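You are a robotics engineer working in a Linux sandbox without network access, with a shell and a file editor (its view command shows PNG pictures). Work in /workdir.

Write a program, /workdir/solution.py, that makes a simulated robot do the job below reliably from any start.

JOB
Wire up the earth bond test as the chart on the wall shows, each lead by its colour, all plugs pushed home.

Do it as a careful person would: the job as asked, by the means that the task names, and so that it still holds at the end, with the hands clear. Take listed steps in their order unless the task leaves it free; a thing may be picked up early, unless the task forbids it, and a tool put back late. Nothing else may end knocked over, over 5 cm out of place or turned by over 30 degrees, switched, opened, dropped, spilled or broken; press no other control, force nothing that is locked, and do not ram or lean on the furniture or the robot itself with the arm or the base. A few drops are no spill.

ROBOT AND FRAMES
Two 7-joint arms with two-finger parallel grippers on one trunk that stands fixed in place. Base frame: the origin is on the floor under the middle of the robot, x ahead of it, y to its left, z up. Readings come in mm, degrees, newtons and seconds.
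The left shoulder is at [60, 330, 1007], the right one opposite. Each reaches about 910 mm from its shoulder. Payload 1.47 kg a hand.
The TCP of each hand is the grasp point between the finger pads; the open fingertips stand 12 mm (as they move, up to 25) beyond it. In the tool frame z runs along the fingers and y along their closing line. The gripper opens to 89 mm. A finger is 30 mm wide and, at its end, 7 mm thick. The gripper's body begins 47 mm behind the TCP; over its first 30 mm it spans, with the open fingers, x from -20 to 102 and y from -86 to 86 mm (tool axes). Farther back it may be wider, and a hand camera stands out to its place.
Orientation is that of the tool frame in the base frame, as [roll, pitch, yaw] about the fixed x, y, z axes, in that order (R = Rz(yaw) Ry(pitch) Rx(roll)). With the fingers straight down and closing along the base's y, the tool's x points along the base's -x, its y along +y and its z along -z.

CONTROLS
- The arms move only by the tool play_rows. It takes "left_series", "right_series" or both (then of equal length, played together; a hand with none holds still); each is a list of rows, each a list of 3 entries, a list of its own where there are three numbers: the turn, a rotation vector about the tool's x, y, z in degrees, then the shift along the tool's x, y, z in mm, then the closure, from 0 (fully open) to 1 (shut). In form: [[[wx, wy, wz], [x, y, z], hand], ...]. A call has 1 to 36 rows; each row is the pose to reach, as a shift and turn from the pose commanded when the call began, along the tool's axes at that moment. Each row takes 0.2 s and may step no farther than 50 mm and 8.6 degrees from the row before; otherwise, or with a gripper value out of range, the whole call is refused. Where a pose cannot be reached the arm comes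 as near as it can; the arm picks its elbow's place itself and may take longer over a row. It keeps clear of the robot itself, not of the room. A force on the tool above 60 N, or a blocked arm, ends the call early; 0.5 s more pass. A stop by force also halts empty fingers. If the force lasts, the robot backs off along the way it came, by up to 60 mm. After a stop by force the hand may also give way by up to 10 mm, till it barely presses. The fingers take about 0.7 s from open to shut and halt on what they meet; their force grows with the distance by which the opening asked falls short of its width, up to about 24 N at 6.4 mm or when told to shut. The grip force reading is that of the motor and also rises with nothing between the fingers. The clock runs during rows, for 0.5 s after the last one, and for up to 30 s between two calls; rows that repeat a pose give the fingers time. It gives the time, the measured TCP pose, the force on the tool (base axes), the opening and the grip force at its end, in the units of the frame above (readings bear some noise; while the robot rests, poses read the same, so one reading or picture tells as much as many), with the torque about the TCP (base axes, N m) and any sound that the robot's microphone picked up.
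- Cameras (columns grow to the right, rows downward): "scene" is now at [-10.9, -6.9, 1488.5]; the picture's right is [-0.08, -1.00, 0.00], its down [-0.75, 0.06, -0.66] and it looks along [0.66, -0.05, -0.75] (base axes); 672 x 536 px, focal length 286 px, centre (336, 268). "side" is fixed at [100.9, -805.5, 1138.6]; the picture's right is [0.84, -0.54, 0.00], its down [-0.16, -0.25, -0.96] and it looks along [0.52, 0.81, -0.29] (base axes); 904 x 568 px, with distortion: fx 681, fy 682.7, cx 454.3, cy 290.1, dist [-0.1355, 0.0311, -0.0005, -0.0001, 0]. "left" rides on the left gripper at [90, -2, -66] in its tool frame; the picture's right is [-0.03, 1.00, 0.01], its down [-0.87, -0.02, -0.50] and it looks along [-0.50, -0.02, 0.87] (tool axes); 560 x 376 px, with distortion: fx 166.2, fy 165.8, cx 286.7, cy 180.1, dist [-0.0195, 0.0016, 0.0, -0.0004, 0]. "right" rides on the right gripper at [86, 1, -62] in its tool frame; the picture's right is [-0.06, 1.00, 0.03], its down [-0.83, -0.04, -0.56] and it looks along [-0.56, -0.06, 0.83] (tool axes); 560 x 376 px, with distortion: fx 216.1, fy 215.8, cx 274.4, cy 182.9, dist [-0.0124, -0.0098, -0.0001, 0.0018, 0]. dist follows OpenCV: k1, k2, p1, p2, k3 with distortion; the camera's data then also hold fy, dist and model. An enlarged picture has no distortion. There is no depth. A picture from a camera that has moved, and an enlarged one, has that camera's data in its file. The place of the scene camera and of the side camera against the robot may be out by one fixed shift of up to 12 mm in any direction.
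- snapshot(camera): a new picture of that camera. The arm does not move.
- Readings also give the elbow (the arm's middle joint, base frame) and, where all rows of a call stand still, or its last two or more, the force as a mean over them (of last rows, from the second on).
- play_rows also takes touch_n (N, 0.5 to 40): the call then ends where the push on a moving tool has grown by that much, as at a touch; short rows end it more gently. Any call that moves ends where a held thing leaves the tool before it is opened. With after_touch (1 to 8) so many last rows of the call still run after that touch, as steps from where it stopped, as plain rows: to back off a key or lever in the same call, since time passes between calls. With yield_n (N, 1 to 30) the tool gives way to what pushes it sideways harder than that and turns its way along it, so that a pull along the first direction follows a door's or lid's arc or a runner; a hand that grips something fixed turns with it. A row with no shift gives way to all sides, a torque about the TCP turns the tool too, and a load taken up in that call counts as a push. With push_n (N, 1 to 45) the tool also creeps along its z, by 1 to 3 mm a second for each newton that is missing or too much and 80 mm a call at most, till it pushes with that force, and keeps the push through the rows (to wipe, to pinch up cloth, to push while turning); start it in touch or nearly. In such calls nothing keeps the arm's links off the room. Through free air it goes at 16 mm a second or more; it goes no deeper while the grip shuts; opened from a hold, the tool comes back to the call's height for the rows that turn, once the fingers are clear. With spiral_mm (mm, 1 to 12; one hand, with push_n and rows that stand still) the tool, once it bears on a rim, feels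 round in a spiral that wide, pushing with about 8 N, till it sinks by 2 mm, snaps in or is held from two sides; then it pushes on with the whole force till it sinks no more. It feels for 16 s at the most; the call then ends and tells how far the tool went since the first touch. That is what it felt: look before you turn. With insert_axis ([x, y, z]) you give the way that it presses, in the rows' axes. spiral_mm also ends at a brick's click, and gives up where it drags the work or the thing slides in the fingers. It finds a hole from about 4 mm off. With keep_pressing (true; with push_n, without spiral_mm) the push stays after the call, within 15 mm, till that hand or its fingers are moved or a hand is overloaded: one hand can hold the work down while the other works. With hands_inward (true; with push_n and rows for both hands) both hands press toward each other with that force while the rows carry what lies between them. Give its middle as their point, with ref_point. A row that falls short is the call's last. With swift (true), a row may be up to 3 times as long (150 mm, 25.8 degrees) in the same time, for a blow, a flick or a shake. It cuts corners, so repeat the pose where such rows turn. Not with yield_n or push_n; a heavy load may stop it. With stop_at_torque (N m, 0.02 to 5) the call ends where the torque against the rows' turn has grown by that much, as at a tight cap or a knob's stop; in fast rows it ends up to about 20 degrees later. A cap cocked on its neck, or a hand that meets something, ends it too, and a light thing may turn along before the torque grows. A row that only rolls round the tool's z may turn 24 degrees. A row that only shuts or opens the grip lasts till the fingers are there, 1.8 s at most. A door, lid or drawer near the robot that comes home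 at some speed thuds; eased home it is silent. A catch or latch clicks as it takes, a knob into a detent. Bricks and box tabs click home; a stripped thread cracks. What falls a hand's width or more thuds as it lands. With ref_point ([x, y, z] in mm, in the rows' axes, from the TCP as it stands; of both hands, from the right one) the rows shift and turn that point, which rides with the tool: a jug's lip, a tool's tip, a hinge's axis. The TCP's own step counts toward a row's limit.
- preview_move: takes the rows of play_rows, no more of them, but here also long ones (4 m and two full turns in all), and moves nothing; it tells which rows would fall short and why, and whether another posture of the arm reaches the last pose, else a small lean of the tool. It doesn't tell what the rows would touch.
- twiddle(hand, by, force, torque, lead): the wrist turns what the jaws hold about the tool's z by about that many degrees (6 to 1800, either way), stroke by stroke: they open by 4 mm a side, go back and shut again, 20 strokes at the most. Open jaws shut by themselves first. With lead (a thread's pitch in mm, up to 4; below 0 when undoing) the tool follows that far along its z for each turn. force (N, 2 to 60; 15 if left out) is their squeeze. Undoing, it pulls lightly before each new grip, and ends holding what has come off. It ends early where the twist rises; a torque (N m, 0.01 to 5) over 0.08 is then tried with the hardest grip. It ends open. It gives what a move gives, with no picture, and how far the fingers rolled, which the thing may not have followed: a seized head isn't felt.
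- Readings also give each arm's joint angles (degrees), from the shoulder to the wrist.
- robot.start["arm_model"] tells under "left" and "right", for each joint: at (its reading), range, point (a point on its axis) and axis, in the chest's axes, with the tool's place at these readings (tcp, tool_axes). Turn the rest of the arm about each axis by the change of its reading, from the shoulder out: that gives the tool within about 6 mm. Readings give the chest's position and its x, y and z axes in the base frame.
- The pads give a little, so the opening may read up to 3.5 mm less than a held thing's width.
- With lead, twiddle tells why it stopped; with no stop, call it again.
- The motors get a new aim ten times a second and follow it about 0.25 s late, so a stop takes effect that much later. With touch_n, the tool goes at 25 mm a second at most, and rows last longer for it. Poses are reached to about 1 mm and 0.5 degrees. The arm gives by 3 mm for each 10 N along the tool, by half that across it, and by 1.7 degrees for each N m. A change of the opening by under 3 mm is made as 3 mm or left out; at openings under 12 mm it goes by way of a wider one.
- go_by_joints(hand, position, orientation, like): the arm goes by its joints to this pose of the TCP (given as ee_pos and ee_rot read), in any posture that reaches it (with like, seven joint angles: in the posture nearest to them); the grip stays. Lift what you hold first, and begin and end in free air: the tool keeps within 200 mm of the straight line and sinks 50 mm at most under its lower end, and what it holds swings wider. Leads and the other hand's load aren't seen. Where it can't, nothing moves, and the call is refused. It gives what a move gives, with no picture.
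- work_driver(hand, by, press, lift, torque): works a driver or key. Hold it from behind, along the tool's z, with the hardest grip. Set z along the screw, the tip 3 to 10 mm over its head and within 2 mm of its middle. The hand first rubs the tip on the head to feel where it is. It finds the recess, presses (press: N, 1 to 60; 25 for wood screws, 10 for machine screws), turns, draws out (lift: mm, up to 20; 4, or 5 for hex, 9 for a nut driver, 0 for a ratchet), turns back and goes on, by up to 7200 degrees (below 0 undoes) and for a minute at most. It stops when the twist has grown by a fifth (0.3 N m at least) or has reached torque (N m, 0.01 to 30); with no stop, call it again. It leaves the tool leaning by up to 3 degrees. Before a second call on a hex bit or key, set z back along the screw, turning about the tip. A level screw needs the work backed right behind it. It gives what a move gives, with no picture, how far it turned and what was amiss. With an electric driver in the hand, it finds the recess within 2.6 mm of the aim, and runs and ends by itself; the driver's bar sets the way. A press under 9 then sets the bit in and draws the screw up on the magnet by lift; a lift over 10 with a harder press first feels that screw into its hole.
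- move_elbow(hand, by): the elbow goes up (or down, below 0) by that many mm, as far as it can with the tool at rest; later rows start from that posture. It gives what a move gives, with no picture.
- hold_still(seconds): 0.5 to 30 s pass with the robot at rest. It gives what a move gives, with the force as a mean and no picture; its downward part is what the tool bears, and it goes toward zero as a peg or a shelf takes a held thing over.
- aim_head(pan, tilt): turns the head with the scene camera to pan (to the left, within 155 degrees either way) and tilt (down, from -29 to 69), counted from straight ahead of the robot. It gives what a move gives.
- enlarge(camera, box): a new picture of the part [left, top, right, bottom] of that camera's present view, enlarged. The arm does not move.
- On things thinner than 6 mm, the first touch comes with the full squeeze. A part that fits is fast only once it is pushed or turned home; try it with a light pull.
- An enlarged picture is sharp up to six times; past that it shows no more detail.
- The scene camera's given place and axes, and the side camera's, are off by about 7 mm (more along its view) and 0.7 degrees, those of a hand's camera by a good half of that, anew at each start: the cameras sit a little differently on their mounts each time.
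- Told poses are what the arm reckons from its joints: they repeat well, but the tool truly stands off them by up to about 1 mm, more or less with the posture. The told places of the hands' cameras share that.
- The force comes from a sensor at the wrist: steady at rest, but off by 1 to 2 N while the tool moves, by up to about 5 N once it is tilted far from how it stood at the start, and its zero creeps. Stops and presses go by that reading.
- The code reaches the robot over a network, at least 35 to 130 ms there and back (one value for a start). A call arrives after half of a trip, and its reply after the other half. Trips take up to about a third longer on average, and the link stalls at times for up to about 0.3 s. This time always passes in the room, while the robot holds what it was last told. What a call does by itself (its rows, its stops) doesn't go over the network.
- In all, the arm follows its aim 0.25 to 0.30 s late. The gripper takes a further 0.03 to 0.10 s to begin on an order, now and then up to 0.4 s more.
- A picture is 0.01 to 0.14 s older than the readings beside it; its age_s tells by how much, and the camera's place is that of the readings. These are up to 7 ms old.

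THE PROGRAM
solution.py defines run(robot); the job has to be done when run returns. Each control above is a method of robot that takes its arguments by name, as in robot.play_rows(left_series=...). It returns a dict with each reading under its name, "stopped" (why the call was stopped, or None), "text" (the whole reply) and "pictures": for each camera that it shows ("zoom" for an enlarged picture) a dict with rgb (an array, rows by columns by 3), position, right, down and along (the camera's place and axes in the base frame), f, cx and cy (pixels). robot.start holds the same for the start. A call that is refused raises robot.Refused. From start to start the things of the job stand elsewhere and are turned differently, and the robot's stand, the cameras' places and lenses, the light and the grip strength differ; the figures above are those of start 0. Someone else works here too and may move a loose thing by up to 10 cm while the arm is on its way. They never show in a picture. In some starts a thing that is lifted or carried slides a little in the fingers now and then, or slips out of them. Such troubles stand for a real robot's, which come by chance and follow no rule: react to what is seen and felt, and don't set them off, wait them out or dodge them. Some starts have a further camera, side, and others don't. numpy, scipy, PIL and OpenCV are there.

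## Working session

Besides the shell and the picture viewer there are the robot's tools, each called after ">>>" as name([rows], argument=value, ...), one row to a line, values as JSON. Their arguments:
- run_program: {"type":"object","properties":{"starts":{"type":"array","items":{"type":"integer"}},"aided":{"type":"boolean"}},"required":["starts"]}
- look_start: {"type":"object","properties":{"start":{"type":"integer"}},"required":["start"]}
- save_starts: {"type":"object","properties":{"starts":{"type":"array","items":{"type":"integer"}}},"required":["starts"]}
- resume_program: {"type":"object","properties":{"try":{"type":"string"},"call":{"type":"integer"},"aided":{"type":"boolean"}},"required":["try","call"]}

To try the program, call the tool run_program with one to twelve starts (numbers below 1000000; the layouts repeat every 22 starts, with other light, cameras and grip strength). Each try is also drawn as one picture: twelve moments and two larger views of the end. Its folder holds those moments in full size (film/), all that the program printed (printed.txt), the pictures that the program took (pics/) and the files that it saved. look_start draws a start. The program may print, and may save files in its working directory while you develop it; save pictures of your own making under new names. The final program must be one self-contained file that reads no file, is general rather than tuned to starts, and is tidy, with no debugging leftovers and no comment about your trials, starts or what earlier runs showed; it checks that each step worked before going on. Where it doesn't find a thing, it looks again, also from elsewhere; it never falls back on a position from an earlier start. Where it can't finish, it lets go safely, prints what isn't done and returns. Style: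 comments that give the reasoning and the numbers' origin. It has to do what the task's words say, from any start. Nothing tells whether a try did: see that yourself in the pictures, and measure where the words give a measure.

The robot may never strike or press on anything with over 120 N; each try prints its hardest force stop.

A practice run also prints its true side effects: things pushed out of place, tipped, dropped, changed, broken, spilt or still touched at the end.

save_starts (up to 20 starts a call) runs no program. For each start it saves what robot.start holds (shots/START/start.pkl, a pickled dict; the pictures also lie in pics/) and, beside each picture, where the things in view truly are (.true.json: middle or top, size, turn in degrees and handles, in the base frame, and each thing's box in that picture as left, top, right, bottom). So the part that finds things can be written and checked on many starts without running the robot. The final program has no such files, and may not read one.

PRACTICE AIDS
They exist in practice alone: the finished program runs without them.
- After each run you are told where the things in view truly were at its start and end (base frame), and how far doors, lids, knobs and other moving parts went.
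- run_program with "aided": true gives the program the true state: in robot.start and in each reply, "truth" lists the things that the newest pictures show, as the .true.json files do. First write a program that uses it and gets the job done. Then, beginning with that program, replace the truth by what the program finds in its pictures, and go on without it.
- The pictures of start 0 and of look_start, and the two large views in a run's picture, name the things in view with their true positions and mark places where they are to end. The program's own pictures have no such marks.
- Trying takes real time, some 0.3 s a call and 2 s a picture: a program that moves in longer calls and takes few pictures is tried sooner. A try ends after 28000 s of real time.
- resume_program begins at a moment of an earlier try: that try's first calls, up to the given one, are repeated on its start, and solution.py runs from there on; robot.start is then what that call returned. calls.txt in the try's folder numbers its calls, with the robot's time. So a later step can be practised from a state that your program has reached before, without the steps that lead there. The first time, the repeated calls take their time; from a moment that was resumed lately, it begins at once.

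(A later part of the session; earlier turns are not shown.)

>>> run_program(starts=[4411,4412,4413,4414,4415,4416,4417,4418,4419,4420,4421])

```text
start 4411: the program ran to its end; ended at 845 s after 456 calls; force stops 0; side effects: none; picture: runs/041_start4411/film.png
truly, at the start (base frame, mm): green lead middle [532.0, 479.0, 741.0]; green plug middle [632.0, 430.0, 744.0], turned -140.0 degrees; green plug middle [586.0, 399.0, 744.0], turned -114.0 degrees; red lead middle [480.0, 260.0, 741.0]; red plug middle [560.0, 279.0, 744.0], turned -110.0 degrees; red plug middle [600.0, 229.0, 744.0], turned -87.0 degrees; black lead middle [547.0, 89.0, 741.0]; black plug middle [655.0, 144.0, 744.0], turned -74.0 degrees; black plug middle [575.0, 156.0, 744.0], turned -61.0 degrees; yellow lead middle [390.0, -50.0, 739.0]; yellow plug middle [464.0, 27.0, 744.0], turned -97.0 degrees; yellow plug middle [523.0, -86.0, 744.0], turned -90.0 degrees; blue lead middle [556.0, -299.0, 741.0]; blue plug middle [640.0, -276.0, 744.0], turned -140.0 degrees; blue plug middle [672.0, -380.0, 744.0], turned -109.0 degrees
truly, at the end (base frame, mm): green lead middle [578.0, 220.0, 757.0]; green plug middle [683.0, 295.0, 781.0], turned -94.0 degrees; green plug middle [673.0, 130.0, 781.0], turned -94.0 degrees; red lead middle [579.0, 160.0, 757.0]; red plug middle [681.0, 255.0, 781.0], turned -93.0 degrees; red plug middle [668.0, 50.0, 781.0], turned -94.0 degrees; black lead middle [575.0, 100.0, 756.0]; black plug middle [678.0, 215.0, 781.0], turned -93.0 degrees; black plug middle [665.0, 11.0, 781.0], turned -94.0 degrees; yellow lead middle [566.0, -13.0, 756.0]; yellow plug middle [671.0, 90.0, 781.0], turned -93.0 degrees;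 yellow plug middle [658.0, -114.0, 781.0], turned -94.0 degrees; blue lead middle [554.0, -96.0, 757.0]; blue plug middle [663.0, -29.0, 781.0], turned -94.0 degrees; blue plug middle [655.0, -154.0, 781.0], turned -94.0 degrees; round brush middle [441.0, -542.0, 789.0], turned -112.0 degrees
All five leads are plugged in as the chart shows.

start 4412: the program ran to its end; ended at 789 s after 427 calls; force stops 0; side effects: none; picture: runs/041_start4412/film.png
truly, at the start (base frame, mm): green lead middle [570.0, 323.0, 745.0]; green plug middle [617.0, 399.0, 748.0], turned -91.0 degrees; green plug middle [719.0, 331.0, 748.0], turned -55.0 degrees; red lead middle [458.0, 177.0, 745.0]; red plug middle [567.0, 236.0, 748.0], turned -87.0 degrees; red plug middle [543.0, 175.0, 748.0], turned -47.0 degrees; black lead middle [480.0, -17.0, 746.0]; black plug middle [539.0, 56.0, 748.0], turned -71.0 degrees; black plug middle [592.0, -5.0, 748.0], turned -85.0 degrees; yellow lead middle [485.0, -94.0, 745.0]; yellow plug middle [597.0, -35.0, 748.0], turned -70.0 degrees; yellow plug middle [578.0, -113.0, 748.0], turned -71.0 degrees; blue lead middle [484.0, -297.0, 745.0]; blue plug middle [576.0, -233.0, 748.0], turned -57.0 degrees; blue plug middle [587.0, -325.0, 748.0], turned -71.0 degrees
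truly, at the end (base frame, mm): green lead middle [551.0, 146.0, 763.0]; green plug middle [649.0, 237.0, 785.0], turned -85.0 degrees; green plug middle [664.0, 73.0, 785.0], turned -85.0 degrees; red lead middle [565.0, 86.0, 762.0]; red plug middle [653.0, 197.0, 785.0], turned -85.0 degrees; red plug middle [671.0, -7.0, 785.0], turned -85.0 degrees; black lead middle [569.0, 50.0, 768.0]; black plug middle [656.0, 157.0, 785.0], turned -84.0 degrees; black plug middle [675.0, -47.0, 785.0], turned -105.0 degrees; yellow lead middle [584.0, -56.0, 760.0]; yellow plug middle [667.0, 33.0, 785.0], turned -85.0 degrees; yellow plug middle [686.0, -171.0, 785.0], turned -85.0 degrees; blue lead middle [586.0, -144.0, 761.0]; blue plug middle [678.0, -87.0, 785.0], turned -85.0 degrees; blue plug middle [689.0, -211.0, 785.0], turned -85.0 degrees; round brush middle [557.0, -672.0, 792.0], turned -128.0 degrees
All five leads are plugged in as the chart shows.

start 4413: the program ran to its end; ended at 807 s after 453 calls; force stops 0; side effects: none; picture: runs/041_start4413/film.png
truly, at the start (base frame, mm): green lead middle [483.0, 326.0, 736.0]; green plug middle [597.0, 365.0, 739.0], turned -97.0 degrees; green plug middle [576.0, 310.0, 739.0], turned -75.0 degrees; red lead middle [451.0, 179.0, 736.0]; red plug middle [489.0, 296.0, 739.0], turned -58.0 degrees; red plug middle [580.0, 195.0, 739.0], turned -47.0 degrees; black lead middle [463.0, 12.0, 735.0]; black plug middle [529.0, 64.0, 739.0], turned -57.0 degrees; black plug middle [593.0, 34.0, 739.0], turned -47.0 degrees; yellow lead middle [452.0, -120.0, 736.0]; yellow plug middle [573.0, -77.0, 739.0], turned -70.0 degrees; yellow plug middle [536.0, -125.0, 739.0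], turned -75.0 degrees; blue lead middle [546.0, -226.0, 735.0]; blue plug middle [646.0, -159.0, 739.0], turned -94.0 degrees; blue plug middle [623.0, -204.0, 739.0], turned -60.0 degrees
truly, at the end (base frame, mm): green lead middle [533.0, 175.0, 752.0]; green plug middle [626.0, 275.0, 776.0], turned -84.0 degrees; green plug middle [642.0, 111.0, 776.0], turned -84.0 degrees; red lead middle [543.0, 119.0, 756.0]; red plug middle [630.0, 235.0, 776.0], turned -26.0 degrees; red plug middle [650.0, 31.0, 776.0], turned -84.0 degrees; black lead middle [546.0, 98.0, 750.0]; black plug middle [634.0, 195.0, 776.0], turned -84.0 degrees; black plug middle [654.0, -9.0, 776.0], turned -84.0 degrees; yellow lead middle [560.0, -46.0, 750.0]; yellow plug middle [646.0, 71.0, 776.0], turned -84.0 degrees; yellow plug middle [667.0, -133.0, 776.0], turned -85.0 degrees; blue lead middle [568.0, -145.0, 753.0]; blue plug middle [658.0, -48.0, 776.0], turned -84.0 degrees; blue plug middle [671.0, -173.0, 776.0], turned -84.0 degrees; round brush middle [479.0, -602.0, 782.0], turned -51.0 degrees
All five leads are plugged in as the chart shows.

start 4414: the program ran to its end; ended at 1368 s after 673 calls; force stops 0; side effects: none; picture: runs/041_start4414/film.png
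truly, at the start (base frame, mm): green lead middle [527.0, 583.0, 746.0]; green plug middle [642.0, 597.0, 750.0], turned -80.0 degrees; green plug middle [612.0, 533.0, 750.0], turned -113.0 degrees; red lead middle [394.0, 219.0, 747.0]; red plug middle [487.0, 299.0, 750.0], turned -73.0 degrees; red plug middle [495.0, 200.0, 750.0], turned -64.0 degrees; black lead middle [467.0, 217.0, 746.0]; black plug middle [597.0, 223.0, 750.0], turned -84.0 degrees; black plug middle [514.0, 128.0, 750.0], turned -156.0 degrees; yellow lead middle [472.0, -21.0, 746.0]; yellow plug middle [597.0, 67.0, 750.0], turned -45.0 degrees; yellow plug middle [550.0, -92.0, 750.0], turned -104.0 degrees; blue lead middle [596.0, -323.0, 746.0]; blue plug middle [637.0, -231.0, 750.0], turned -57.0 degrees; blue plug middle [716.0, -281.0, 750.0], turned -35.0 degrees
truly, at the end (base frame, mm): green lead middle [529.0, 249.0, 763.0]; green plug middle [605.0, 371.0, 786.0], turned -84.0 degrees; green plug middle [621.0, 207.0, 787.0], turned -84.0 degrees; red lead middle [562.0, 177.0, 770.0]; red plug middle [609.0, 331.0, 786.0], turned -84.0 degrees; red plug middle [629.0, 127.0, 786.0], turned -85.0 degrees; black lead middle [557.0, 178.0, 774.0]; black plug middle [613.0, 291.0, 786.0], turned -84.0 degrees; black plug middle [632.0, 87.0, 787.0], turned -75.0 degrees; yellow lead middle [537.0, 52.0, 762.0]; yellow plug middle [625.0, 167.0, 786.0], turned -84.0 degrees; yellow plug middle [644.0, -37.0, 786.0], turned -85.0 degrees; blue lead middle [539.0, -14.0, 763.0]; blue plug middle [636.0, 48.0, 786.0], turned -84.0 degrees; blue plug middle [648.0, -77.0, 786.0], turned -85.0 degrees; round brush middle [517.0, -488.0, 797.0], turned -93.0 degrees
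Trying again: the lead is caught.
Trying again: the plug didn't go home.
Trying again: the pin didn't find the hole.
All five leads are plugged in as the chart shows.

start 4415: the program ran to its end; ended at 792 s after 454 calls; force stops 0; side effects: none; picture: runs/041_start4415/film.png
truly, at the start (base frame, mm): green lead middle [406.0, 420.0, 749.0]; green plug middle [517.0, 407.0, 754.0], turned -103.0 degrees; green plug middle [493.0, 374.0, 754.0], turned -109.0 degrees; red lead middle [523.0, 202.0, 750.0]; red plug middle [611.0, 256.0, 754.0], turned -57.0 degrees; red plug middle [628.0, 183.0, 754.0], turned -110.0 degrees; black lead middle [563.0, 15.0, 750.0]; black plug middle [682.0, 34.0, 754.0], turned -93.0 degrees; black plug middle [651.0, -55.0, 754.0], turned -113.0 degrees; yellow lead middle [437.0, -15.0, 749.0]; yellow plug middle [541.0, 28.0, 754.0], turned -77.0 degrees; yellow plug middle [543.0, -67.0, 754.0], turned -94.0 degrees; blue lead middle [603.0, -272.0, 750.0]; blue plug middle [678.0, -203.0, 754.0], turned -77.0 degrees; blue plug middle [735.0, -291.0, 754.0], turned -82.0 degrees
truly, at the end (base frame, mm): green lead middle [586.0, 243.0, 767.0]; green plug middle [680.0, 334.0, 791.0], turned -86.0 degrees; green plug middle [692.0, 170.0, 790.0], turned -86.0 degrees; red lead middle [597.0, 182.0, 764.0]; red plug middle [683.0, 294.0, 791.0], turned -86.0 degrees; red plug middle [698.0, 90.0, 791.0], turned -86.0 degrees; black lead middle [597.0, 135.0, 765.0]; black plug middle [686.0, 254.0, 791.0], turned -86.0 degrees; black plug middle [701.0, 50.0, 791.0], turned -86.0 degrees; yellow lead middle [605.0, 21.0, 767.0]; yellow plug middle [695.0, 130.0, 790.0], turned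 -86.0 degrees; yellow plug middle [709.0, -75.0, 791.0], turned -86.0 degrees; blue lead middle [604.0, -55.0, 766.0]; blue plug middle [703.0, 10.0, 790.0], turned -86.0 degrees; blue plug middle [712.0, -115.0, 791.0], turned -86.0 degrees; round brush middle [509.0, -595.0, 803.0], turned -76.0 degrees
All five leads are plugged in as the chart shows.

start 4416: the program ran to its end; ended at 906 s after 500 calls; force stops 0; side effects: none; picture: runs/041_start4416/film.png
truly, at the start (base frame, mm): green lead middle [586.0, 443.0, 733.0]; green plug middle [693.0, 521.0, 737.0], turned -71.0 degrees; green plug middle [685.0, 413.0, 737.0], turned -59.0 degrees; red lead middle [445.0, 263.0, 733.0]; red plug middle [533.0, 243.0, 737.0], turned -115.0 degrees; red plug middle [550.0, 225.0, 737.0], turned -97.0 degrees; black lead middle [470.0, -17.0, 733.0]; black plug middle [587.0, 41.0, 737.0], turned -70.0 degrees; black plug middle [558.0, -20.0, 737.0], turned -75.0 degrees; yellow lead middle [474.0, -178.0, 733.0]; yellow plug middle [582.0, -145.0, 737.0], turned -77.0 degrees; yellow plug middle [577.0, -243.0, 737.0], turned -110.0 degrees; blue lead middle [431.0, -164.0, 735.0]; blue plug middle [461.0, -175.0, 737.0], turned 175.0 degrees; blue plug middle [517.0, -291.0, 737.0], turned -164.0 degrees
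truly, at the end (base frame, mm): green lead middle [533.0, 234.0, 750.0]; green plug middle [638.0, 302.0, 774.0], turned -93.0 degrees; green plug middle [629.0, 137.0, 774.0], turned -93.0 degrees; red lead middle [534.0, 158.0, 748.0]; red plug middle [636.0, 261.0, 774.0], turned -93.0 degrees; red plug middle [625.0, 57.0, 774.0], turned -94.0 degrees; black lead middle [531.0, 124.0, 749.0]; black plug middle [634.0, 221.0, 774.0], turned -93.0 degrees; black plug middle [623.0, 17.0, 774.0], turned -94.0 degrees; yellow lead middle [524.0, -2.0, 749.0]; yellow plug middle [627.0, 97.0, 774.0], turned -93.0 degrees; yellow plug middle [616.0, -108.0, 774.0], turned -93.0 degrees; blue lead middle [514.0, -92.0, 749.0]; blue plug middle [620.0, -23.0, 774.0], turned -93.0 degrees; blue plug middle [614.0, -148.0, 774.0], turned -93.0 degrees; round brush middle [354.0, -631.0, 783.0], turned -59.0 degrees
All five leads are plugged in as the chart shows.

start 4417: the program ran to its end; ended at 812 s after 452 calls; force stops 0; side effects: none; picture: runs/041_start4417/film.png
truly, at the start (base frame, mm): green lead middle [390.0, 363.0, 735.0]; green plug middle [447.0, 409.0, 738.0], turned -79.0 degrees; green plug middle [533.0, 379.0, 738.0], turned -86.0 degrees; red lead middle [476.0, 298.0, 734.0]; red plug middle [591.0, 235.0, 738.0], turned -101.0 degrees; red plug middle [527.0, 280.0, 738.0], turned -93.0 degrees; black lead middle [461.0, 148.0, 734.0]; black plug middle [550.0, 197.0, 738.0], turned -81.0 degrees; black plug middle [582.0, 98.0, 738.0], turned -103.0 degrees; yellow lead middle [406.0, -16.0, 735.0]; yellow plug middle [496.0, 65.0, 738.0], turned -38.0 degrees; yellow plug middle [511.0, -38.0, 738.0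], turned -86.0 degrees; blue lead middle [561.0, -225.0, 734.0]; blue plug middle [638.0, -165.0, 738.0], turned -83.0 degrees; blue plug middle [685.0, -228.0, 738.0], turned -84.0 degrees
truly, at the end (base frame, mm): green lead middle [501.0, 291.0, 750.0]; green plug middle [595.0, 381.0, 775.0], turned -85.0 degrees; green plug middle [610.0, 217.0, 775.0], turned -85.0 degrees; red lead middle [513.0, 239.0, 748.0]; red plug middle [598.0, 341.0, 774.0], turned -84.0 degrees; red plug middle [617.0, 137.0, 774.0], turned -85.0 degrees; black lead middle [526.0, 197.0, 761.0]; black plug middle [602.0, 301.0, 774.0], turned -84.0 degrees; black plug middle [620.0, 97.0, 775.0], turned 95.0 degrees; yellow lead middle [526.0, 87.0, 758.0]; yellow plug middle [613.0, 177.0, 774.0], turned -85.0 degrees; yellow plug middle [631.0, -27.0, 775.0], turned -85.0 degrees; blue lead middle [526.0, -12.0, 752.0]; blue plug middle [624.0, 57.0, 774.0], turned -85.0 degrees; blue plug middle [635.0, -67.0, 775.0], turned -85.0 degrees; round brush middle [460.0, -543.0, 782.0], turned -28.0 degrees
All five leads are plugged in as the chart shows.

start 4418: the program ran to its end; ended at 856 s after 494 calls; force stops 0; side effects: none; picture: runs/041_start4418/film.png
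truly, at the start (base frame, mm): green lead middle [426.0, 325.0, 740.0]; green plug middle [498.0, 389.0, 743.0], turned -27.0 degrees; green plug middle [529.0, 341.0, 743.0], turned -72.0 degrees; red lead middle [483.0, 264.0, 739.0]; red plug middle [566.0, 200.0, 743.0], turned -132.0 degrees; red plug middle [541.0, 183.0, 743.0], turned -123.0 degrees; black lead middle [432.0, 58.0, 739.0]; black plug middle [507.0, 152.0, 743.0], turned -34.0 degrees; black plug middle [520.0, 91.0, 743.0], turned -46.0 degrees; yellow lead middle [419.0, -142.0, 739.0]; yellow plug middle [478.0, -39.0, 743.0], turned -34.0 degrees; yellow plug middle [518.0, -109.0, 743.0], turned -41.0 degrees; blue lead middle [475.0, -244.0, 739.0]; blue plug middle [613.0, -267.0, 743.0], turned -125.0 degrees; blue plug middle [497.0, -346.0, 743.0], turned -137.0 degrees
truly, at the end (base frame, mm): green lead middle [498.0, 212.0, 757.0]; green plug middle [599.0, 295.0, 780.0], turned -90.0 degrees; green plug middle [599.0, 130.0, 779.0], turned -90.0 degrees; red lead middle [502.0, 158.0, 766.0]; red plug middle [599.0, 255.0, 780.0], turned 100.0 degrees; red plug middle [600.0, 50.0, 780.0], turned -90.0 degrees; black lead middle [501.0, 127.0, 762.0]; black plug middle [599.0, 215.0, 779.0], turned -90.0 degrees; black plug middle [600.0, 10.0, 779.0], turned -90.0 degrees; yellow lead middle [503.0, 1.0, 756.0]; yellow plug middle [600.0, 90.0, 779.0], turned -90.0 degrees; yellow plug middle [600.0, -115.0, 779.0], turned -90.0 degrees; blue lead middle [502.0, -95.0, 754.0]; blue plug middle [600.0, -30.0, 780.0], turned -90.0 degrees; blue plug middle [600.0, -155.0, 779.0], turned -90.0 degrees; round brush middle [453.0, -609.0, 793.0], turned -53.0 degrees
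Trying again: the lead is caught.
Trying again: the lead is caught.
All five leads are plugged in as the chart shows.

start 4419: the program ran to its end; ended at 839 s after 456 calls; force stops 0; side effects: none; picture: runs/041_start4419/film.png
truly, at the start (base frame, mm): green lead middle [568.0, 294.0, 747.0]; green plug middle [627.0, 361.0, 751.0], turned -53.0 degrees; green plug middle [682.0, 339.0, 751.0], turned -61.0 degrees; red lead middle [421.0, 197.0, 747.0]; red plug middle [529.0, 219.0, 751.0], turned -100.0 degrees; red plug middle [513.0, 110.0, 751.0], turned -126.0 degrees; black lead middle [441.0, 22.0, 747.0]; black plug middle [507.0, 56.0, 751.0], turned -132.0 degrees; black plug middle [564.0, -8.0, 751.0], turned -85.0 degrees; yellow lead middle [407.0, -104.0, 747.0]; yellow plug middle [538.0, -142.0, 751.0], turned -114.0 degrees; yellow plug middle [442.0, -195.0, 751.0], turned -135.0 degrees; blue lead middle [434.0, -335.0, 747.0]; blue plug middle [518.0, -329.0, 751.0], turned -145.0 degrees; blue plug middle [517.0, -458.0, 751.0], turned -141.0 degrees
truly, at the end (base frame, mm): green lead middle [497.0, 102.0, 763.0]; green plug middle [603.0, 175.0, 788.0], turned -94.0 degrees; green plug middle [591.0, 10.0, 788.0], turned -94.0 degrees; red lead middle [496.0, 39.0, 764.0]; red plug middle [600.0, 135.0, 788.0], turned -94.0 degrees; red plug middle [585.0, -69.0, 788.0], turned -94.0 degrees; black lead middle [493.0, -7.0, 763.0]; black plug middle [597.0, 95.0, 788.0], turned -94.0 degrees; black plug middle [582.0, -109.0, 788.0], turned -94.0 degrees; yellow lead middle [484.0, -123.0, 763.0]; yellow plug middle [588.0, -30.0, 788.0], turned -94.0 degrees; yellow plug middle [573.0,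 -234.0, 788.0], turned -95.0 degrees; blue lead middle [472.0, -214.0, 764.0]; blue plug middle [580.0, -149.0, 788.0], turned -94.0 degrees; blue plug middle [571.0, -274.0, 788.0], turned -94.0 degrees; cleaner bottle middle [450.0, -653.0, 800.0], turned -93.0 degrees
All five leads are plugged in as the chart shows.

start 4420: the program ran to its end; ended at 777 s after 398 calls; force stops 0; side effects: none; picture: runs/041_start4420/film.png
truly, at the start (base frame, mm): green lead middle [404.0, 314.0, 737.0]; green plug middle [454.0, 434.0, 741.0], turned -55.0 degrees; green plug middle [526.0, 321.0, 741.0], turned -49.0 degrees; red lead middle [372.0, 160.0, 739.0]; red plug middle [490.0, 176.0, 742.0], turned -54.0 degrees; red plug middle [449.0, 172.0, 741.0], turned -82.0 degrees; black lead middle [427.0, 98.0, 738.0]; black plug middle [552.0, 60.0, 741.0], turned -120.0 degrees; black plug middle [511.0, 58.0, 741.0], turned -106.0 degrees; yellow lead middle [385.0, -8.0, 737.0]; yellow plug middle [512.0, 15.0, 741.0], turned -79.0 degrees; yellow plug middle [456.0, -47.0, 741.0], turned -88.0 degrees; blue lead middle [347.0, -243.0, 736.0]; blue plug middle [465.0, -156.0, 741.0], turned -48.0 degrees; blue plug middle [422.0, -267.0, 741.0], turned -82.0 degrees
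truly, at the end (base frame, mm): green lead middle [500.0, 256.0, 754.0]; green plug middle [600.0, 342.0, 778.0], turned -88.0 degrees; green plug middle [606.0, 178.0, 778.0], turned -88.0 degrees; red lead middle [508.0, 189.0, 755.0]; red plug middle [601.0, 302.0, 778.0], turned -88.0 degrees; red plug middle [608.0, 98.0, 778.0], turned -88.0 degrees; black lead middle [503.0, 160.0, 758.0]; black plug middle [609.0, 58.0, 778.0], turned 92.0 degrees; black plug middle [603.0, 262.0, 778.0], turned 61.0 degrees; yellow lead middle [515.0, 32.0, 756.0]; yellow plug middle [607.0, 137.0, 778.0], turned -88.0 degrees; yellow plug middle [613.0, -67.0, 778.0], turned -88.0 degrees; blue lead middle [512.0, -49.0, 754.0]; blue plug middle [611.0, 18.0, 778.0], turned -88.0 degrees; blue plug middle [615.0, -107.0, 778.0], turned -88.0 degrees; round brush middle [438.0, -498.0, 787.0], turned -145.0 degrees
All five leads are plugged in as the chart shows.

start 4421: the program ran to its end; ended at 750 s after 405 calls; force stops 0; side effects: none; picture: runs/041_start4421/film.png
truly, at the start (base frame, mm): green lead middle [510.0, 314.0, 751.0]; green plug middle [576.0, 392.0, 754.0], turned -81.0 degrees; green plug middle [647.0, 298.0, 754.0], turned -82.0 degrees; red lead middle [443.0, 49.0, 751.0]; red plug middle [557.0, 133.0, 754.0], turned -70.0 degrees; red plug middle [530.0, 37.0, 754.0], turned -47.0 degrees; black lead middle [435.0, -118.0, 751.0]; black plug middle [499.0, -31.0, 754.0], turned -51.0 degrees; black plug middle [534.0, -74.0, 754.0], turned -51.0 degrees; yellow lead middle [454.0, -193.0, 753.0]; yellow plug middle [559.0, -186.0, 754.0], turned -113.0 degrees; yellow plug middle [550.0, -215.0, 754.0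], turned -81.0 degrees; blue lead middle [525.0, -435.0, 751.0]; blue plug middle [629.0, -476.0, 754.0], turned -128.0 degrees; blue plug middle [605.0, -483.0, 754.0], turned -110.0 degrees
truly, at the end (base frame, mm): green lead middle [512.0, 75.0, 767.0]; green plug middle [613.0, 162.0, 792.0], turned -88.0 degrees; green plug middle [617.0, -3.0, 791.0], turned -89.0 degrees; red lead middle [517.0, 19.0, 766.0]; red plug middle [614.0, 122.0, 791.0], turned -88.0 degrees; red plug middle [619.0, -83.0, 791.0], turned -89.0 degrees; black lead middle [519.0, -23.0, 768.0]; black plug middle [615.0, 82.0, 791.0], turned -88.0 degrees; black plug middle [620.0, -123.0, 791.0], turned -89.0 degrees; yellow lead middle [522.0, -148.0, 768.0]; yellow plug middle [618.0, -43.0, 791.0], turned -88.0 degrees; yellow plug middle [622.0, -248.0, 792.0], turned -89.0 degrees; blue lead middle [519.0, -233.0, 768.0]; blue plug middle [620.0, -163.0, 791.0], turned -89.0 degrees; blue plug middle [624.0, -288.0, 792.0], turned -89.0 degrees; round brush middle [465.0, -724.0, 798.0], turned -33.0 degrees
All five leads are plugged in as the chart shows.
```

```bash
cd /workdir && cat > /tmp/col.py <<'E'
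import numpy as np
D={
4411:[(683,295),(673,130),(681,255),(668,50),(678,215),(665,11),(671,90),(658,-114),(663,-29),(655,-154)],
4412:[(649,237),(664,73),(653,197),(671,-7),(656,157),(675,-47),(667,33),(686,-171),(678,-87),(689,-211)],
4413:[(626,275),(642,111),(630,235),(650,31),(634,195),(654,-9),(646,71),(667,-133),(658,-48),(671,-173)],
4414:[(605,371),(621,207),(609,331),(629,127),(613,291),(632,87),(625,167),(644,-37),(636,48),(648,-77)],
4415:[(680,334),(692,170),(683,294),(698,90),(686,254),(701,50),(695,130),(709,-75),(703,10),(712,-115)],
4416:[(638,302),(629,137),(636,261),(625,57),(634,221),(623,17),(627,97),(616,-108),(620,-23),(614,-148)],
4417:[(595,381),(610,217),(598,341),(617,137),(602,301),(620,97),(613,177),(631,-27),(624,57),(635,-67)],
4418:[(599,295),(599,130),(599,255),(600,50),(599,215),(600,10),(600,90),(600,-115),(600,-30),(600,-155)],
4419:[(603,175),(591,10),(600,135),(585,-69),(597,95),(582,-109),(588,-30),(573,-234),(580,-149),(571,-274)],
4420:[(600,342),(606,178),(601,302),(608,98),(603,262),(609,58),(607,137),(613,-67),(611,18),(615,-107)],
4421:[(613,162),(617,-3),(614,122),(619,-83),(615,82),(620,-123),(618,-43),(622,-248),(620,-163),(624,-288)],
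}
want=np.array([245,80,205,0,165,-40,40,-165,-80,-205.])
for k,v in D.items():
    P=np.array(v,float);c=P.mean(0);u,s,vt=np.linalg.svd(P-c);a=vt[0]*np.sign(vt[0][1]);n=np.array([a[1],-a[0]])
    t=(P-c)@a;t=t-(t-want).mean()
    print(k,'off line',np.round((P-c)@n,1),'along err',np.abs(t-want).max().round(1))
E
python3 /tmp/col.py; cat dev/lastpics.py; ls runs/041_start4414 | head; python3 dev/lastpics.py 041_start4414 041_start4418 040_start4401 040_start4403
```

```text
4411 off line [-0.2  0.1  0.3  0.1 -0.2 -0.5  0.6  0.3 -0.  -0.2] along err 0.4
4412 off line [-0.1  0.2  0.3  0.  -0.3  0.4 -0.4  0.3 -0.2 -0.3] along err 0.3
4413 off line [ 0.2 -0.2  0.2 -0.3  0.2 -0.3 -0.2  0.3 -0.2  0.3] along err 0.5
4414 off line [-0.3  0.1 -0.1  0.5  0.1 -0.3  0.3 -0.2 -0.1  0. ] along err 0.5
4415 off line [-0.3  0.1 -0.1  0.4  0.   0.5  0.2 -0.3 -0.3 -0.2] along err 0.4
4416 off line [-0.1 -0.2  0.1  0.1  0.3  0.3 -0.   0.  -0.6  0.2] along err 0.6
4417 off line [ 0.1  0.5 -0.4  0.3 -0.  -0.3 -0.1 -0.3  0.2  0.1] along err 0.4
4418 off line [ 0.  -0.4 -0.1  0.3 -0.2  0.2  0.4 -0.1  0.1 -0.3] along err 0.0
4419 off line [ 0.2  0.   0.1 -0.3 -0.1 -0.4 -0.1 -0.4  0.5  0.5] along err 0.5
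4420 off line [-0.1  0.5 -0.4 -0.1  0.3 -0.4  0.2 -0.5  0.3  0.2] along err 0.6
4421 off line [-0.1  0.1 -0.   0.2  0.   0.3  0.2 -0.6 -0.6  0.5] along err 0.1
import sys,glob
from PIL import Image
rows=[]
for r in sys.argv[1:]:
    f=sorted(glob.glob(f'/workdir/runs/{r}/pics/*zoom*.png'))[-3:]
    rows.append([Image.open(x).convert('RGB') for x in f])
w,h=rows[0][0].size
im=Image.new('RGB',(3*w,h*len(rows)))
for j,row in enumerate(rows):
    for i,x in enumerate(row): im.paste(x.resize((w,h)),(i*w,j*h))
im.save('/workdir/view/last.png'); print(im.size)
calls.txt
film
film.png
pics
printed.txt
solution.py
(1680, 1500)
```

View /workdir/runs/041_start4414/film.png

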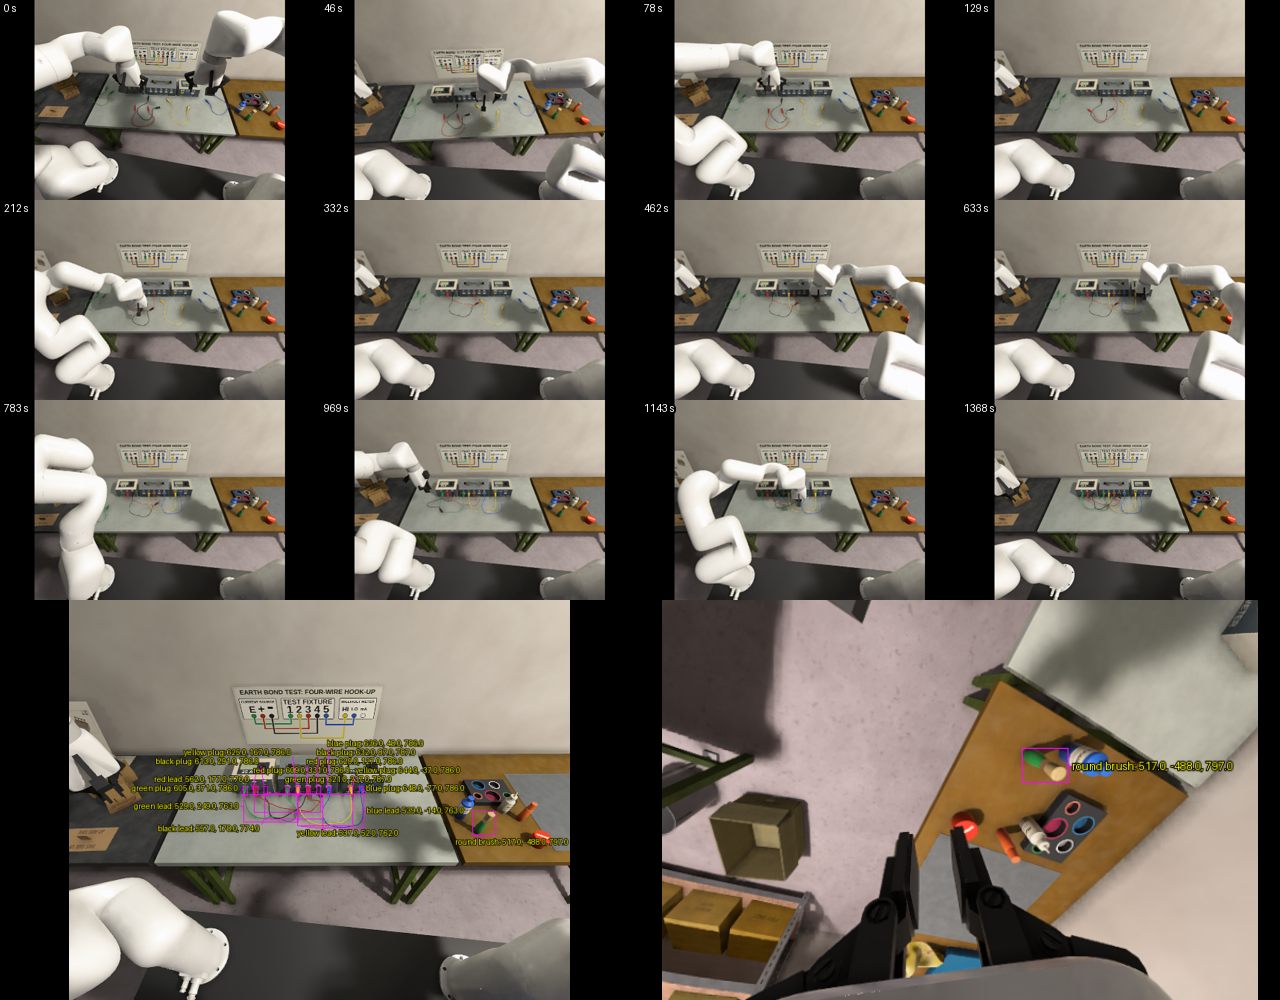

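View /workdir/view/last.png

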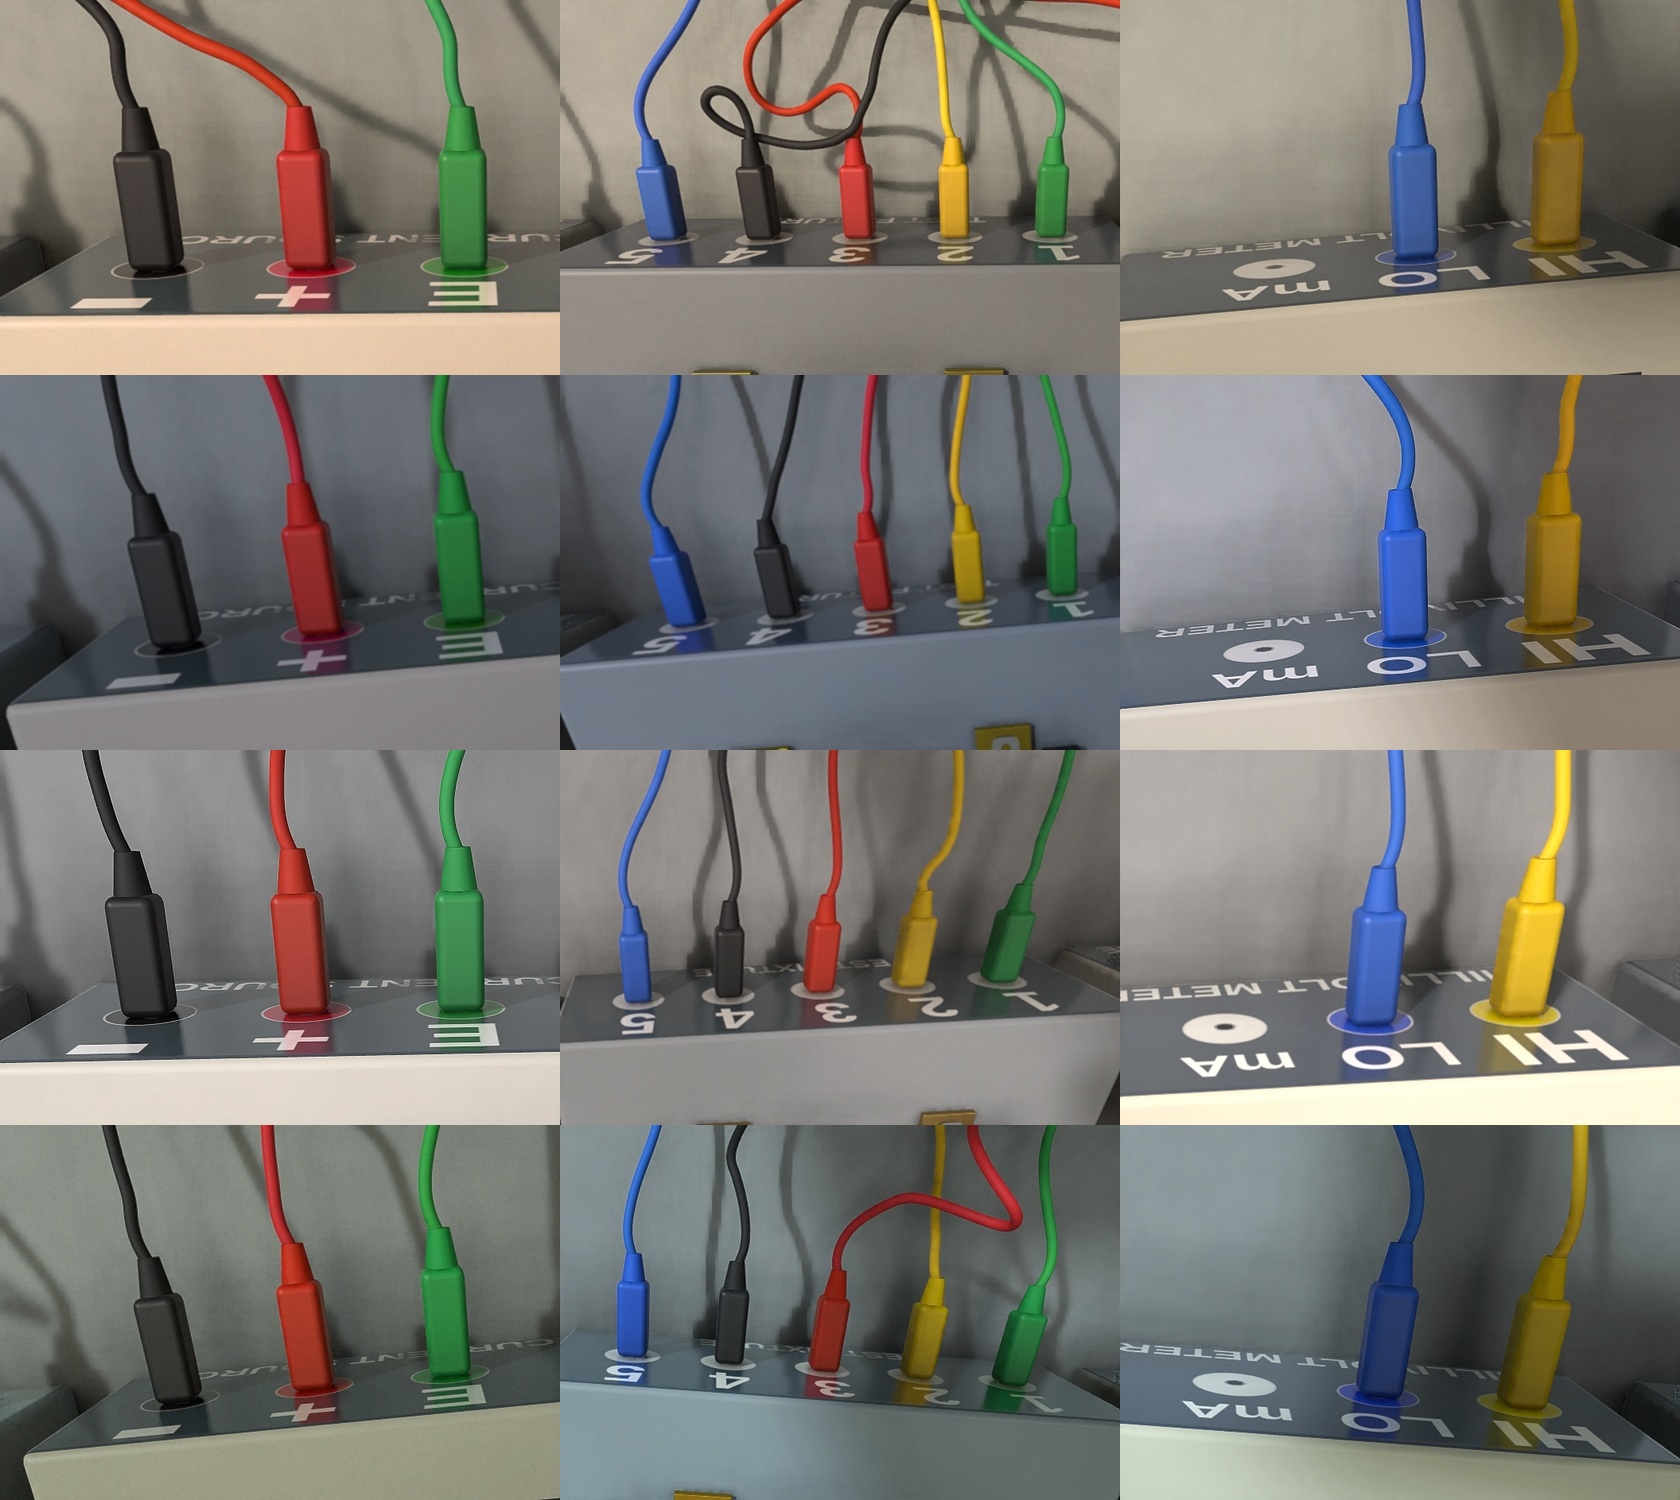

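```bash
cd /workdir && md5sum solution.py runs/041_start4421/solution.py runs/040_start4400/solution.py && grep -nE "open\(|truth|pickle|imwrite|\.save\(|np\.load|debug|DEBUG|TODO|trial|start [0-9]|earlier run" solution.py; grep -n "print(" solution.py; python3 -m pyflakes solution.py 2>&1 | head; sed -n 1,120p solution.py; for r in runs/040_* runs/041_*; do echo "$r: $(tr '\n' '|' < $r/printed.txt)"; done
```

```text
98f7d0413d885cb575facea4b8ebd2f7  solution.py
98f7d0413d885cb575facea4b8ebd2f7  runs/041_start4421/solution.py
98f7d0413d885cb575facea4b8ebd2f7  runs/040_start4400/solution.py
1772:                    print(f"The {colour} plug has come out of socket {SOCKET_NAMES[socket]}.")
1812:                print(f"Trying again: {trouble}.")
1827:        print("Not done:", "; ".join(job.undone()))
1829:        print("All five leads are plugged in as the chart shows.")
python3.13: No module named pyflakes
"""Wire up the earth bond test: five leads, by colour, into the sockets that the wall chart shows.

The head finds the row of sockets and reads the chart. Each hand then measures the sockets, which also
calibrates the cameras. After that the work goes in rounds, each from a fresh look at the whole bench,
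so a lead that has slipped or been moved is simply found again. A round takes one plug from above and
pushes it in until it snaps; a plug that lies awkwardly is first laid on a free spot. At the end the
hands look at how deep every plug sits.

Lengths are in mm and angles in degrees. Frames and poses are 4 x 4 matrices in the robot's base frame,
unless something else is said.
"""

import contextlib
import functools
import itertools
from dataclasses import dataclass, replace

import cv2
import numpy as np
from numpy.linalg import inv, norm
from scipy import ndimage
from scipy.optimize import least_squares, minimize
from scipy.spatial.transform import Rotation

COLOURS = ("green", "red", "black", "yellow", "blue")

# The eleven sockets lie in one level row. Offsets (mm, to the left of socket 3), the rings' radius
# and their colours were measured in hand-camera pictures; the row's place is found at each start.
SOCKET_NAMES = ("E", "+", "-", "1", "2", "3", "4", "5", "HI", "LO", "mA")
SOCKET_OFFSETS = np.array([245, 205, 165, 80, 40, 0, -40, -80, -165, -205, -245.0])
RING_RADIUS = 11.2
PANEL_RGB, WHITE_RGB = (62, 76, 80), (185, 188, 182)
RING_RGB = np.array([(50, 135, 70), (165, 55, 70), (52, 52, 52), *[WHITE_RGB] * 5,
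                     (205, 160, 65), (55, 105, 165), WHITE_RGB])

# The furniture in the row's frame (x into the sockets, y to the left, z up, origin at socket 3), as
# measured in rectified pictures. Boxes are given by two corners.
SOCKET_HEIGHT = 43
BENCH_FRONT, BENCH_SIDE, WALL = -305, 500, 200
INSTRUMENTS = ((0, -286, -SOCKET_HEIGHT), (115, 286, 47))
OBSTACLES = np.array([INSTRUMENTS,
                      ((30, -265, 0), (95, 265, 75)),             # knobs and the specimen on top
                      ((WALL, -900, -99), (400, 900, 900)),
                      ((-400, 520, -99), (WALL, 900, 130)),       # things on the neighbouring benches
                      ((-400, -900, -99), (WALL, -520, 130))], float)
# Joint moves may sink by 50 mm; from this height of the tool the fingers still clear the instruments.
TRAVEL_HEIGHT = 160

# A plug's frame has its origin where the pin leaves the square body, and x along the pin (mm).
PIN, BODY, BOOT, PLUG_WIDTH = 14, 30, 10, 12
CABLE_WIDTH, CABLE_LENGTH = 4, 340


# ---------------------------------------------------------------- geometry

UP = np.array([0.0, 0.0, 1.0])


def turn(axis, degrees):
    """Rotation matrix about a unit axis."""
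    return cv2.Rodrigues(np.radians(degrees) * np.asarray(axis, float))[0]


def turn_vector(matrix):
    """Rotation vector of a matrix, in degrees."""
    return Rotation.from_matrix(matrix).as_rotvec(degrees=True)


def turn_matrix(vector):
    """Matrix of a rotation vector in degrees."""
    return cv2.Rodrigues(np.radians(np.asarray(vector, float)))[0]


def pose(position, rotation=np.eye(3)):
    result = np.eye(4)
    result[:3, :3], result[:3, 3] = rotation, position
    return result


def level_pose(position, yaw):
    return pose(position, turn(UP, yaw))


def shifted(frame, shift):
    """The frame moved along the base axes."""
    return pose(frame[:3, 3] + shift, frame[:3, :3])


def apply(frame, points):
    return np.asarray(points, float) @ frame[:3, :3].T + frame[:3, 3]


def within(frame, points):
    """Base points in the frame's own axes."""
    return (np.asarray(points, float) - frame[:3, 3]) @ frame[:3, :3]


def bearing(vector):
    return np.degrees(np.arctan2(vector[..., 1], vector[..., 0]))


def yaw_of(frame):
    return bearing(frame[:3, 0])


def pitch_of(frame):
    """By how many degrees the frame's x points upward."""
    return np.degrees(np.arctan2(frame[2, 0], norm(frame[:2, 0])))


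def flattened(frame):
    """The frame as seen from above: level and at height 0."""
    return level_pose([*frame[:2, 3], 0], yaw_of(frame))


def wrap(degrees):
    return (degrees + 180) % 360 - 180


def unit(vector):
runs/040_start4400: All five leads are plugged in as the chart shows.|
runs/040_start4401: Trying again: the pin didn't find the hole.|All five leads are plugged in as the chart shows.|
runs/040_start4402: All five leads are plugged in as the chart shows.|
runs/040_start4403: Trying again: something is under the fingers.|Trying again: the fingers shut to 0.0 mm.|All five leads are plugged in as the chart shows.|
runs/040_start4404: All five leads are plugged in as the chart shows.|
runs/040_start4405: All five leads are plugged in as the chart shows.|
runs/040_start4406: All five leads are plugged in as the chart shows.|
runs/040_start4407: All five leads are plugged in as the chart shows.|
runs/040_start4408: All five leads are plugged in as the chart shows.|
runs/040_start4409: All five leads are plugged in as the chart shows.|
runs/040_start4410: All five leads are plugged in as the chart shows.|
runs/041_start4411: All five leads are plugged in as the chart shows.|
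runs/041_start4412: All five leads are plugged in as the chart shows.|
runs/041_start4413: All five leads are plugged in as the chart shows.|
runs/041_start4414: Trying again: the lead is caught.|Trying again: the plug didn't go home.|Trying again: the pin didn't find the hole.|All five leads are plugged in as the chart shows.|
runs/041_start4415: All five leads are plugged in as the chart shows.|
runs/041_start4416: All five leads are plugged in as the chart shows.|
runs/041_start4417: All five leads are plugged in as the chart shows.|
runs/041_start4418: Trying again: the lead is caught.|Trying again: the lead is caught.|All five leads are plugged in as the chart shows.|
runs/041_start4419: All five leads are plugged in as the chart shows.|
runs/041_start4420: All five leads are plugged in as the chart shows.|
runs/041_start4421: All five leads are plugged in as the chart shows.|
```

```bash
cd /workdir && head -5 runs/041_start4414/calls.txt | cut -c1-220; echo; cat runs/040_*/calls.txt runs/041_*/calls.txt | sed -E 's/-?[0-9]+(\.[0-9]+)?/N/g' | cut -c1-160 | sort | uniq -c | sort -rn | head -30; echo; grep -liE "thud|slip|left the|leaves|drop" runs/040_*/calls.txt runs/041_*/calls.txt; grep -n "Trouble(" solution.py; sed -n 1745,1829p solution.py
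```

```text
1 4.6 s go_by_joints
2 9.3 s go_by_joints
3 10.5 s aim_head
4 10.6 s snapshot
5 12.7 s enlarge

   7229 N N s play_rows
   1493 N N s enlarge
   1140 N N s go_by_joints
     66 N N s snapshot
     66 N N s aim_head

869:class Trouble(Exception):
972:        raise Trouble(f"the {self.name} hand is caught")
978:            raise Trouble(f"the {self.name} arm can't reach")
993:            raise Trouble(f"the {self.name} arm was stopped on its way")
1020:    raise Trouble("the sockets weren't found")
1029:    raise Trouble("the chart couldn't be read")
1050:        raise Trouble(f"the {arm.name} hand didn't find the sockets")
1063:        raise Trouble(f"the {arm.name} hand couldn't measure the sockets")
1079:    raise Trouble("the head couldn't measure the sockets")
1299:        raise Trouble(f"no way was found to take the {plug.colour} plug")
1313:        raise Trouble(f"socket {SOCKET_NAMES[socket]} is out of reach")
1324:        raise Trouble("no hand has a good view")
1375:        raise Trouble("the hand didn't get above the plug")
1384:        raise Trouble("something is under the fingers")
1388:        raise Trouble(f"the fingers shut to {arm.gap} mm")
1398:                raise Trouble("the lead slipped out of the fingers")
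1400:                raise Trouble("the lead is caught")
1453:            raise Trouble("something is in front of the socket")
1461:                raise Trouble("the plug slipped out of the fingers")
1468:        raise Trouble("the pin didn't find the hole")
1499:        raise Trouble("something is in the fingers' way")
1502:        raise Trouble("no plug was felt in the socket")
1517:        raise Trouble("the plug didn't go home")
1561:            raise Trouble("the hands don't agree on where the sockets are")
1662:            raise Trouble("no loose plug was found")
1674:            raise Trouble(f"the {plug.colour} plug isn't where it was seen")
        x, y, z = within(self.row, arm.tool[:3, 3])
        if x > -85 and abs(y) < INSTRUMENTS[1][1] and z > 5:
            arm.move(planner.at(arm.tool, x=-85), touch=SNAG)
        above_axis = plan.approach[-1][2, 3] - plan.hold.frame[2, 3]
        arm.move(planner.at(arm.tool, z=above_axis + PLUG_WIDTH / 2 - SOCKET_HEIGHT + 2), touch=SNAG)

    def withdraw(self, arm):
        """Let go and rise straight out of the leads, then on and a little back to where joint moves are safe."""
        planner = self.planner()
        if arm.closure == 1:
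            arm.move(gap=max(arm.gap + 10, 20))
        for height, back in ((45, 0), (90, 0), (TRAVEL_HEIGHT, 40)):
            x, _, z = within(self.row, arm.tool[:3, 3])
            if z < height:
                # A twisted cable can wedge its plug between the fingers, so above the leads they open wide.
                wide = (gap for gap in (80, 60, 40) if z > 40 and planner.clear([arm.tool], gap))
                arm.ease_to(planner.at(arm.tool, x - back, height), gap=next(wide, None))

    def check_seats(self, far):
        """Compare the sockets with the record. Gives one whose plug is in but not known to be home."""
        for colour, sockets in self.wiring.items():
            for socket in sockets:
                sureness = sticks_in(far, colour, self.head.survey.socket(socket))
                if socket not in self.seated:
                    if sureness > 1 and self.repushed.count(socket) < self.REPUSHES:
                        return socket, colour
                elif sureness < 0.5 and len(far.plugs(colour)) > len(self.open_sockets(colour)):
                    print(f"The {colour} plug has come out of socket {SOCKET_NAMES[socket]}.")
                    del self.seated[socket]
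        return None

    def check_depths(self):
        """Look down on all plugs from close by, as a pull on a cable may have drawn one out. Gives such a one."""
        for group in np.split(np.arange(len(SOCKET_OFFSETS)), [3, 8]):      # the three instruments
            across = SOCKET_OFFSETS[group]
            region = apply(self.row, grid([-60, 30], [across.min() - 25, across.max() + 25], [0]))
            planner, middle = self.planner(), region.mean(axis=0)
            arm, tool = next(planner.viewpoints(planner.nearest_first(middle), middle))
            near = self.close_up(arm, tool, region, 0.5)
            arm.park()
            offset = view_offset(near.views[0], map(arm.survey.socket, group))
            for socket in sorted(self.seated.keys() & group.tolist()):
                depth = seat_depth(near, self.seated[socket], arm.survey.socket(socket) @ offset)
                # Depths scatter by 0.3 mm. Twice that earns one more push; four times that is never home.
                if depth > (-1.2 if socket in self.repushed else -0.6):
                    self.confirmed.add(socket)
                elif self.repushed.count(socket) < self.REPUSHES:
                    return socket, self.seated[socket]
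        return None

    def work(self):
        for _ in range(self.ROUNDS):
            self.confirmed.clear()
            try:
                self.park()
                if self.row is None:
                    self.prepare()
                far = self.overview()
                doubtful = self.check_seats(far)
                if doubtful is None and any(map(self.open_sockets, COLOURS)):
                    self.step(far)
                    continue
                doubtful = doubtful or self.check_depths()
                if doubtful is None:
                    return
                self.push_again(*doubtful)
            except self.setbacks as trouble:
                print(f"Trying again: {trouble}.")
        with contextlib.suppress(*self.setbacks):
            self.park()

    def undone(self):
        if not self.wiring:
            return ["all five leads"]
        return [f"{colour} in {SOCKET_NAMES[socket]}" + " (in, but not seen to be home)" * (socket in self.seated)
                for colour, sockets in self.wiring.items() for socket in sockets if socket not in self.confirmed]


def run(robot):
    job = Job(robot)
    job.work()
    if job.undone():
        print("Not done:", "; ".join(job.undone()))
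    else:
        print("All five leads are plugged in as the chart shows.")
```

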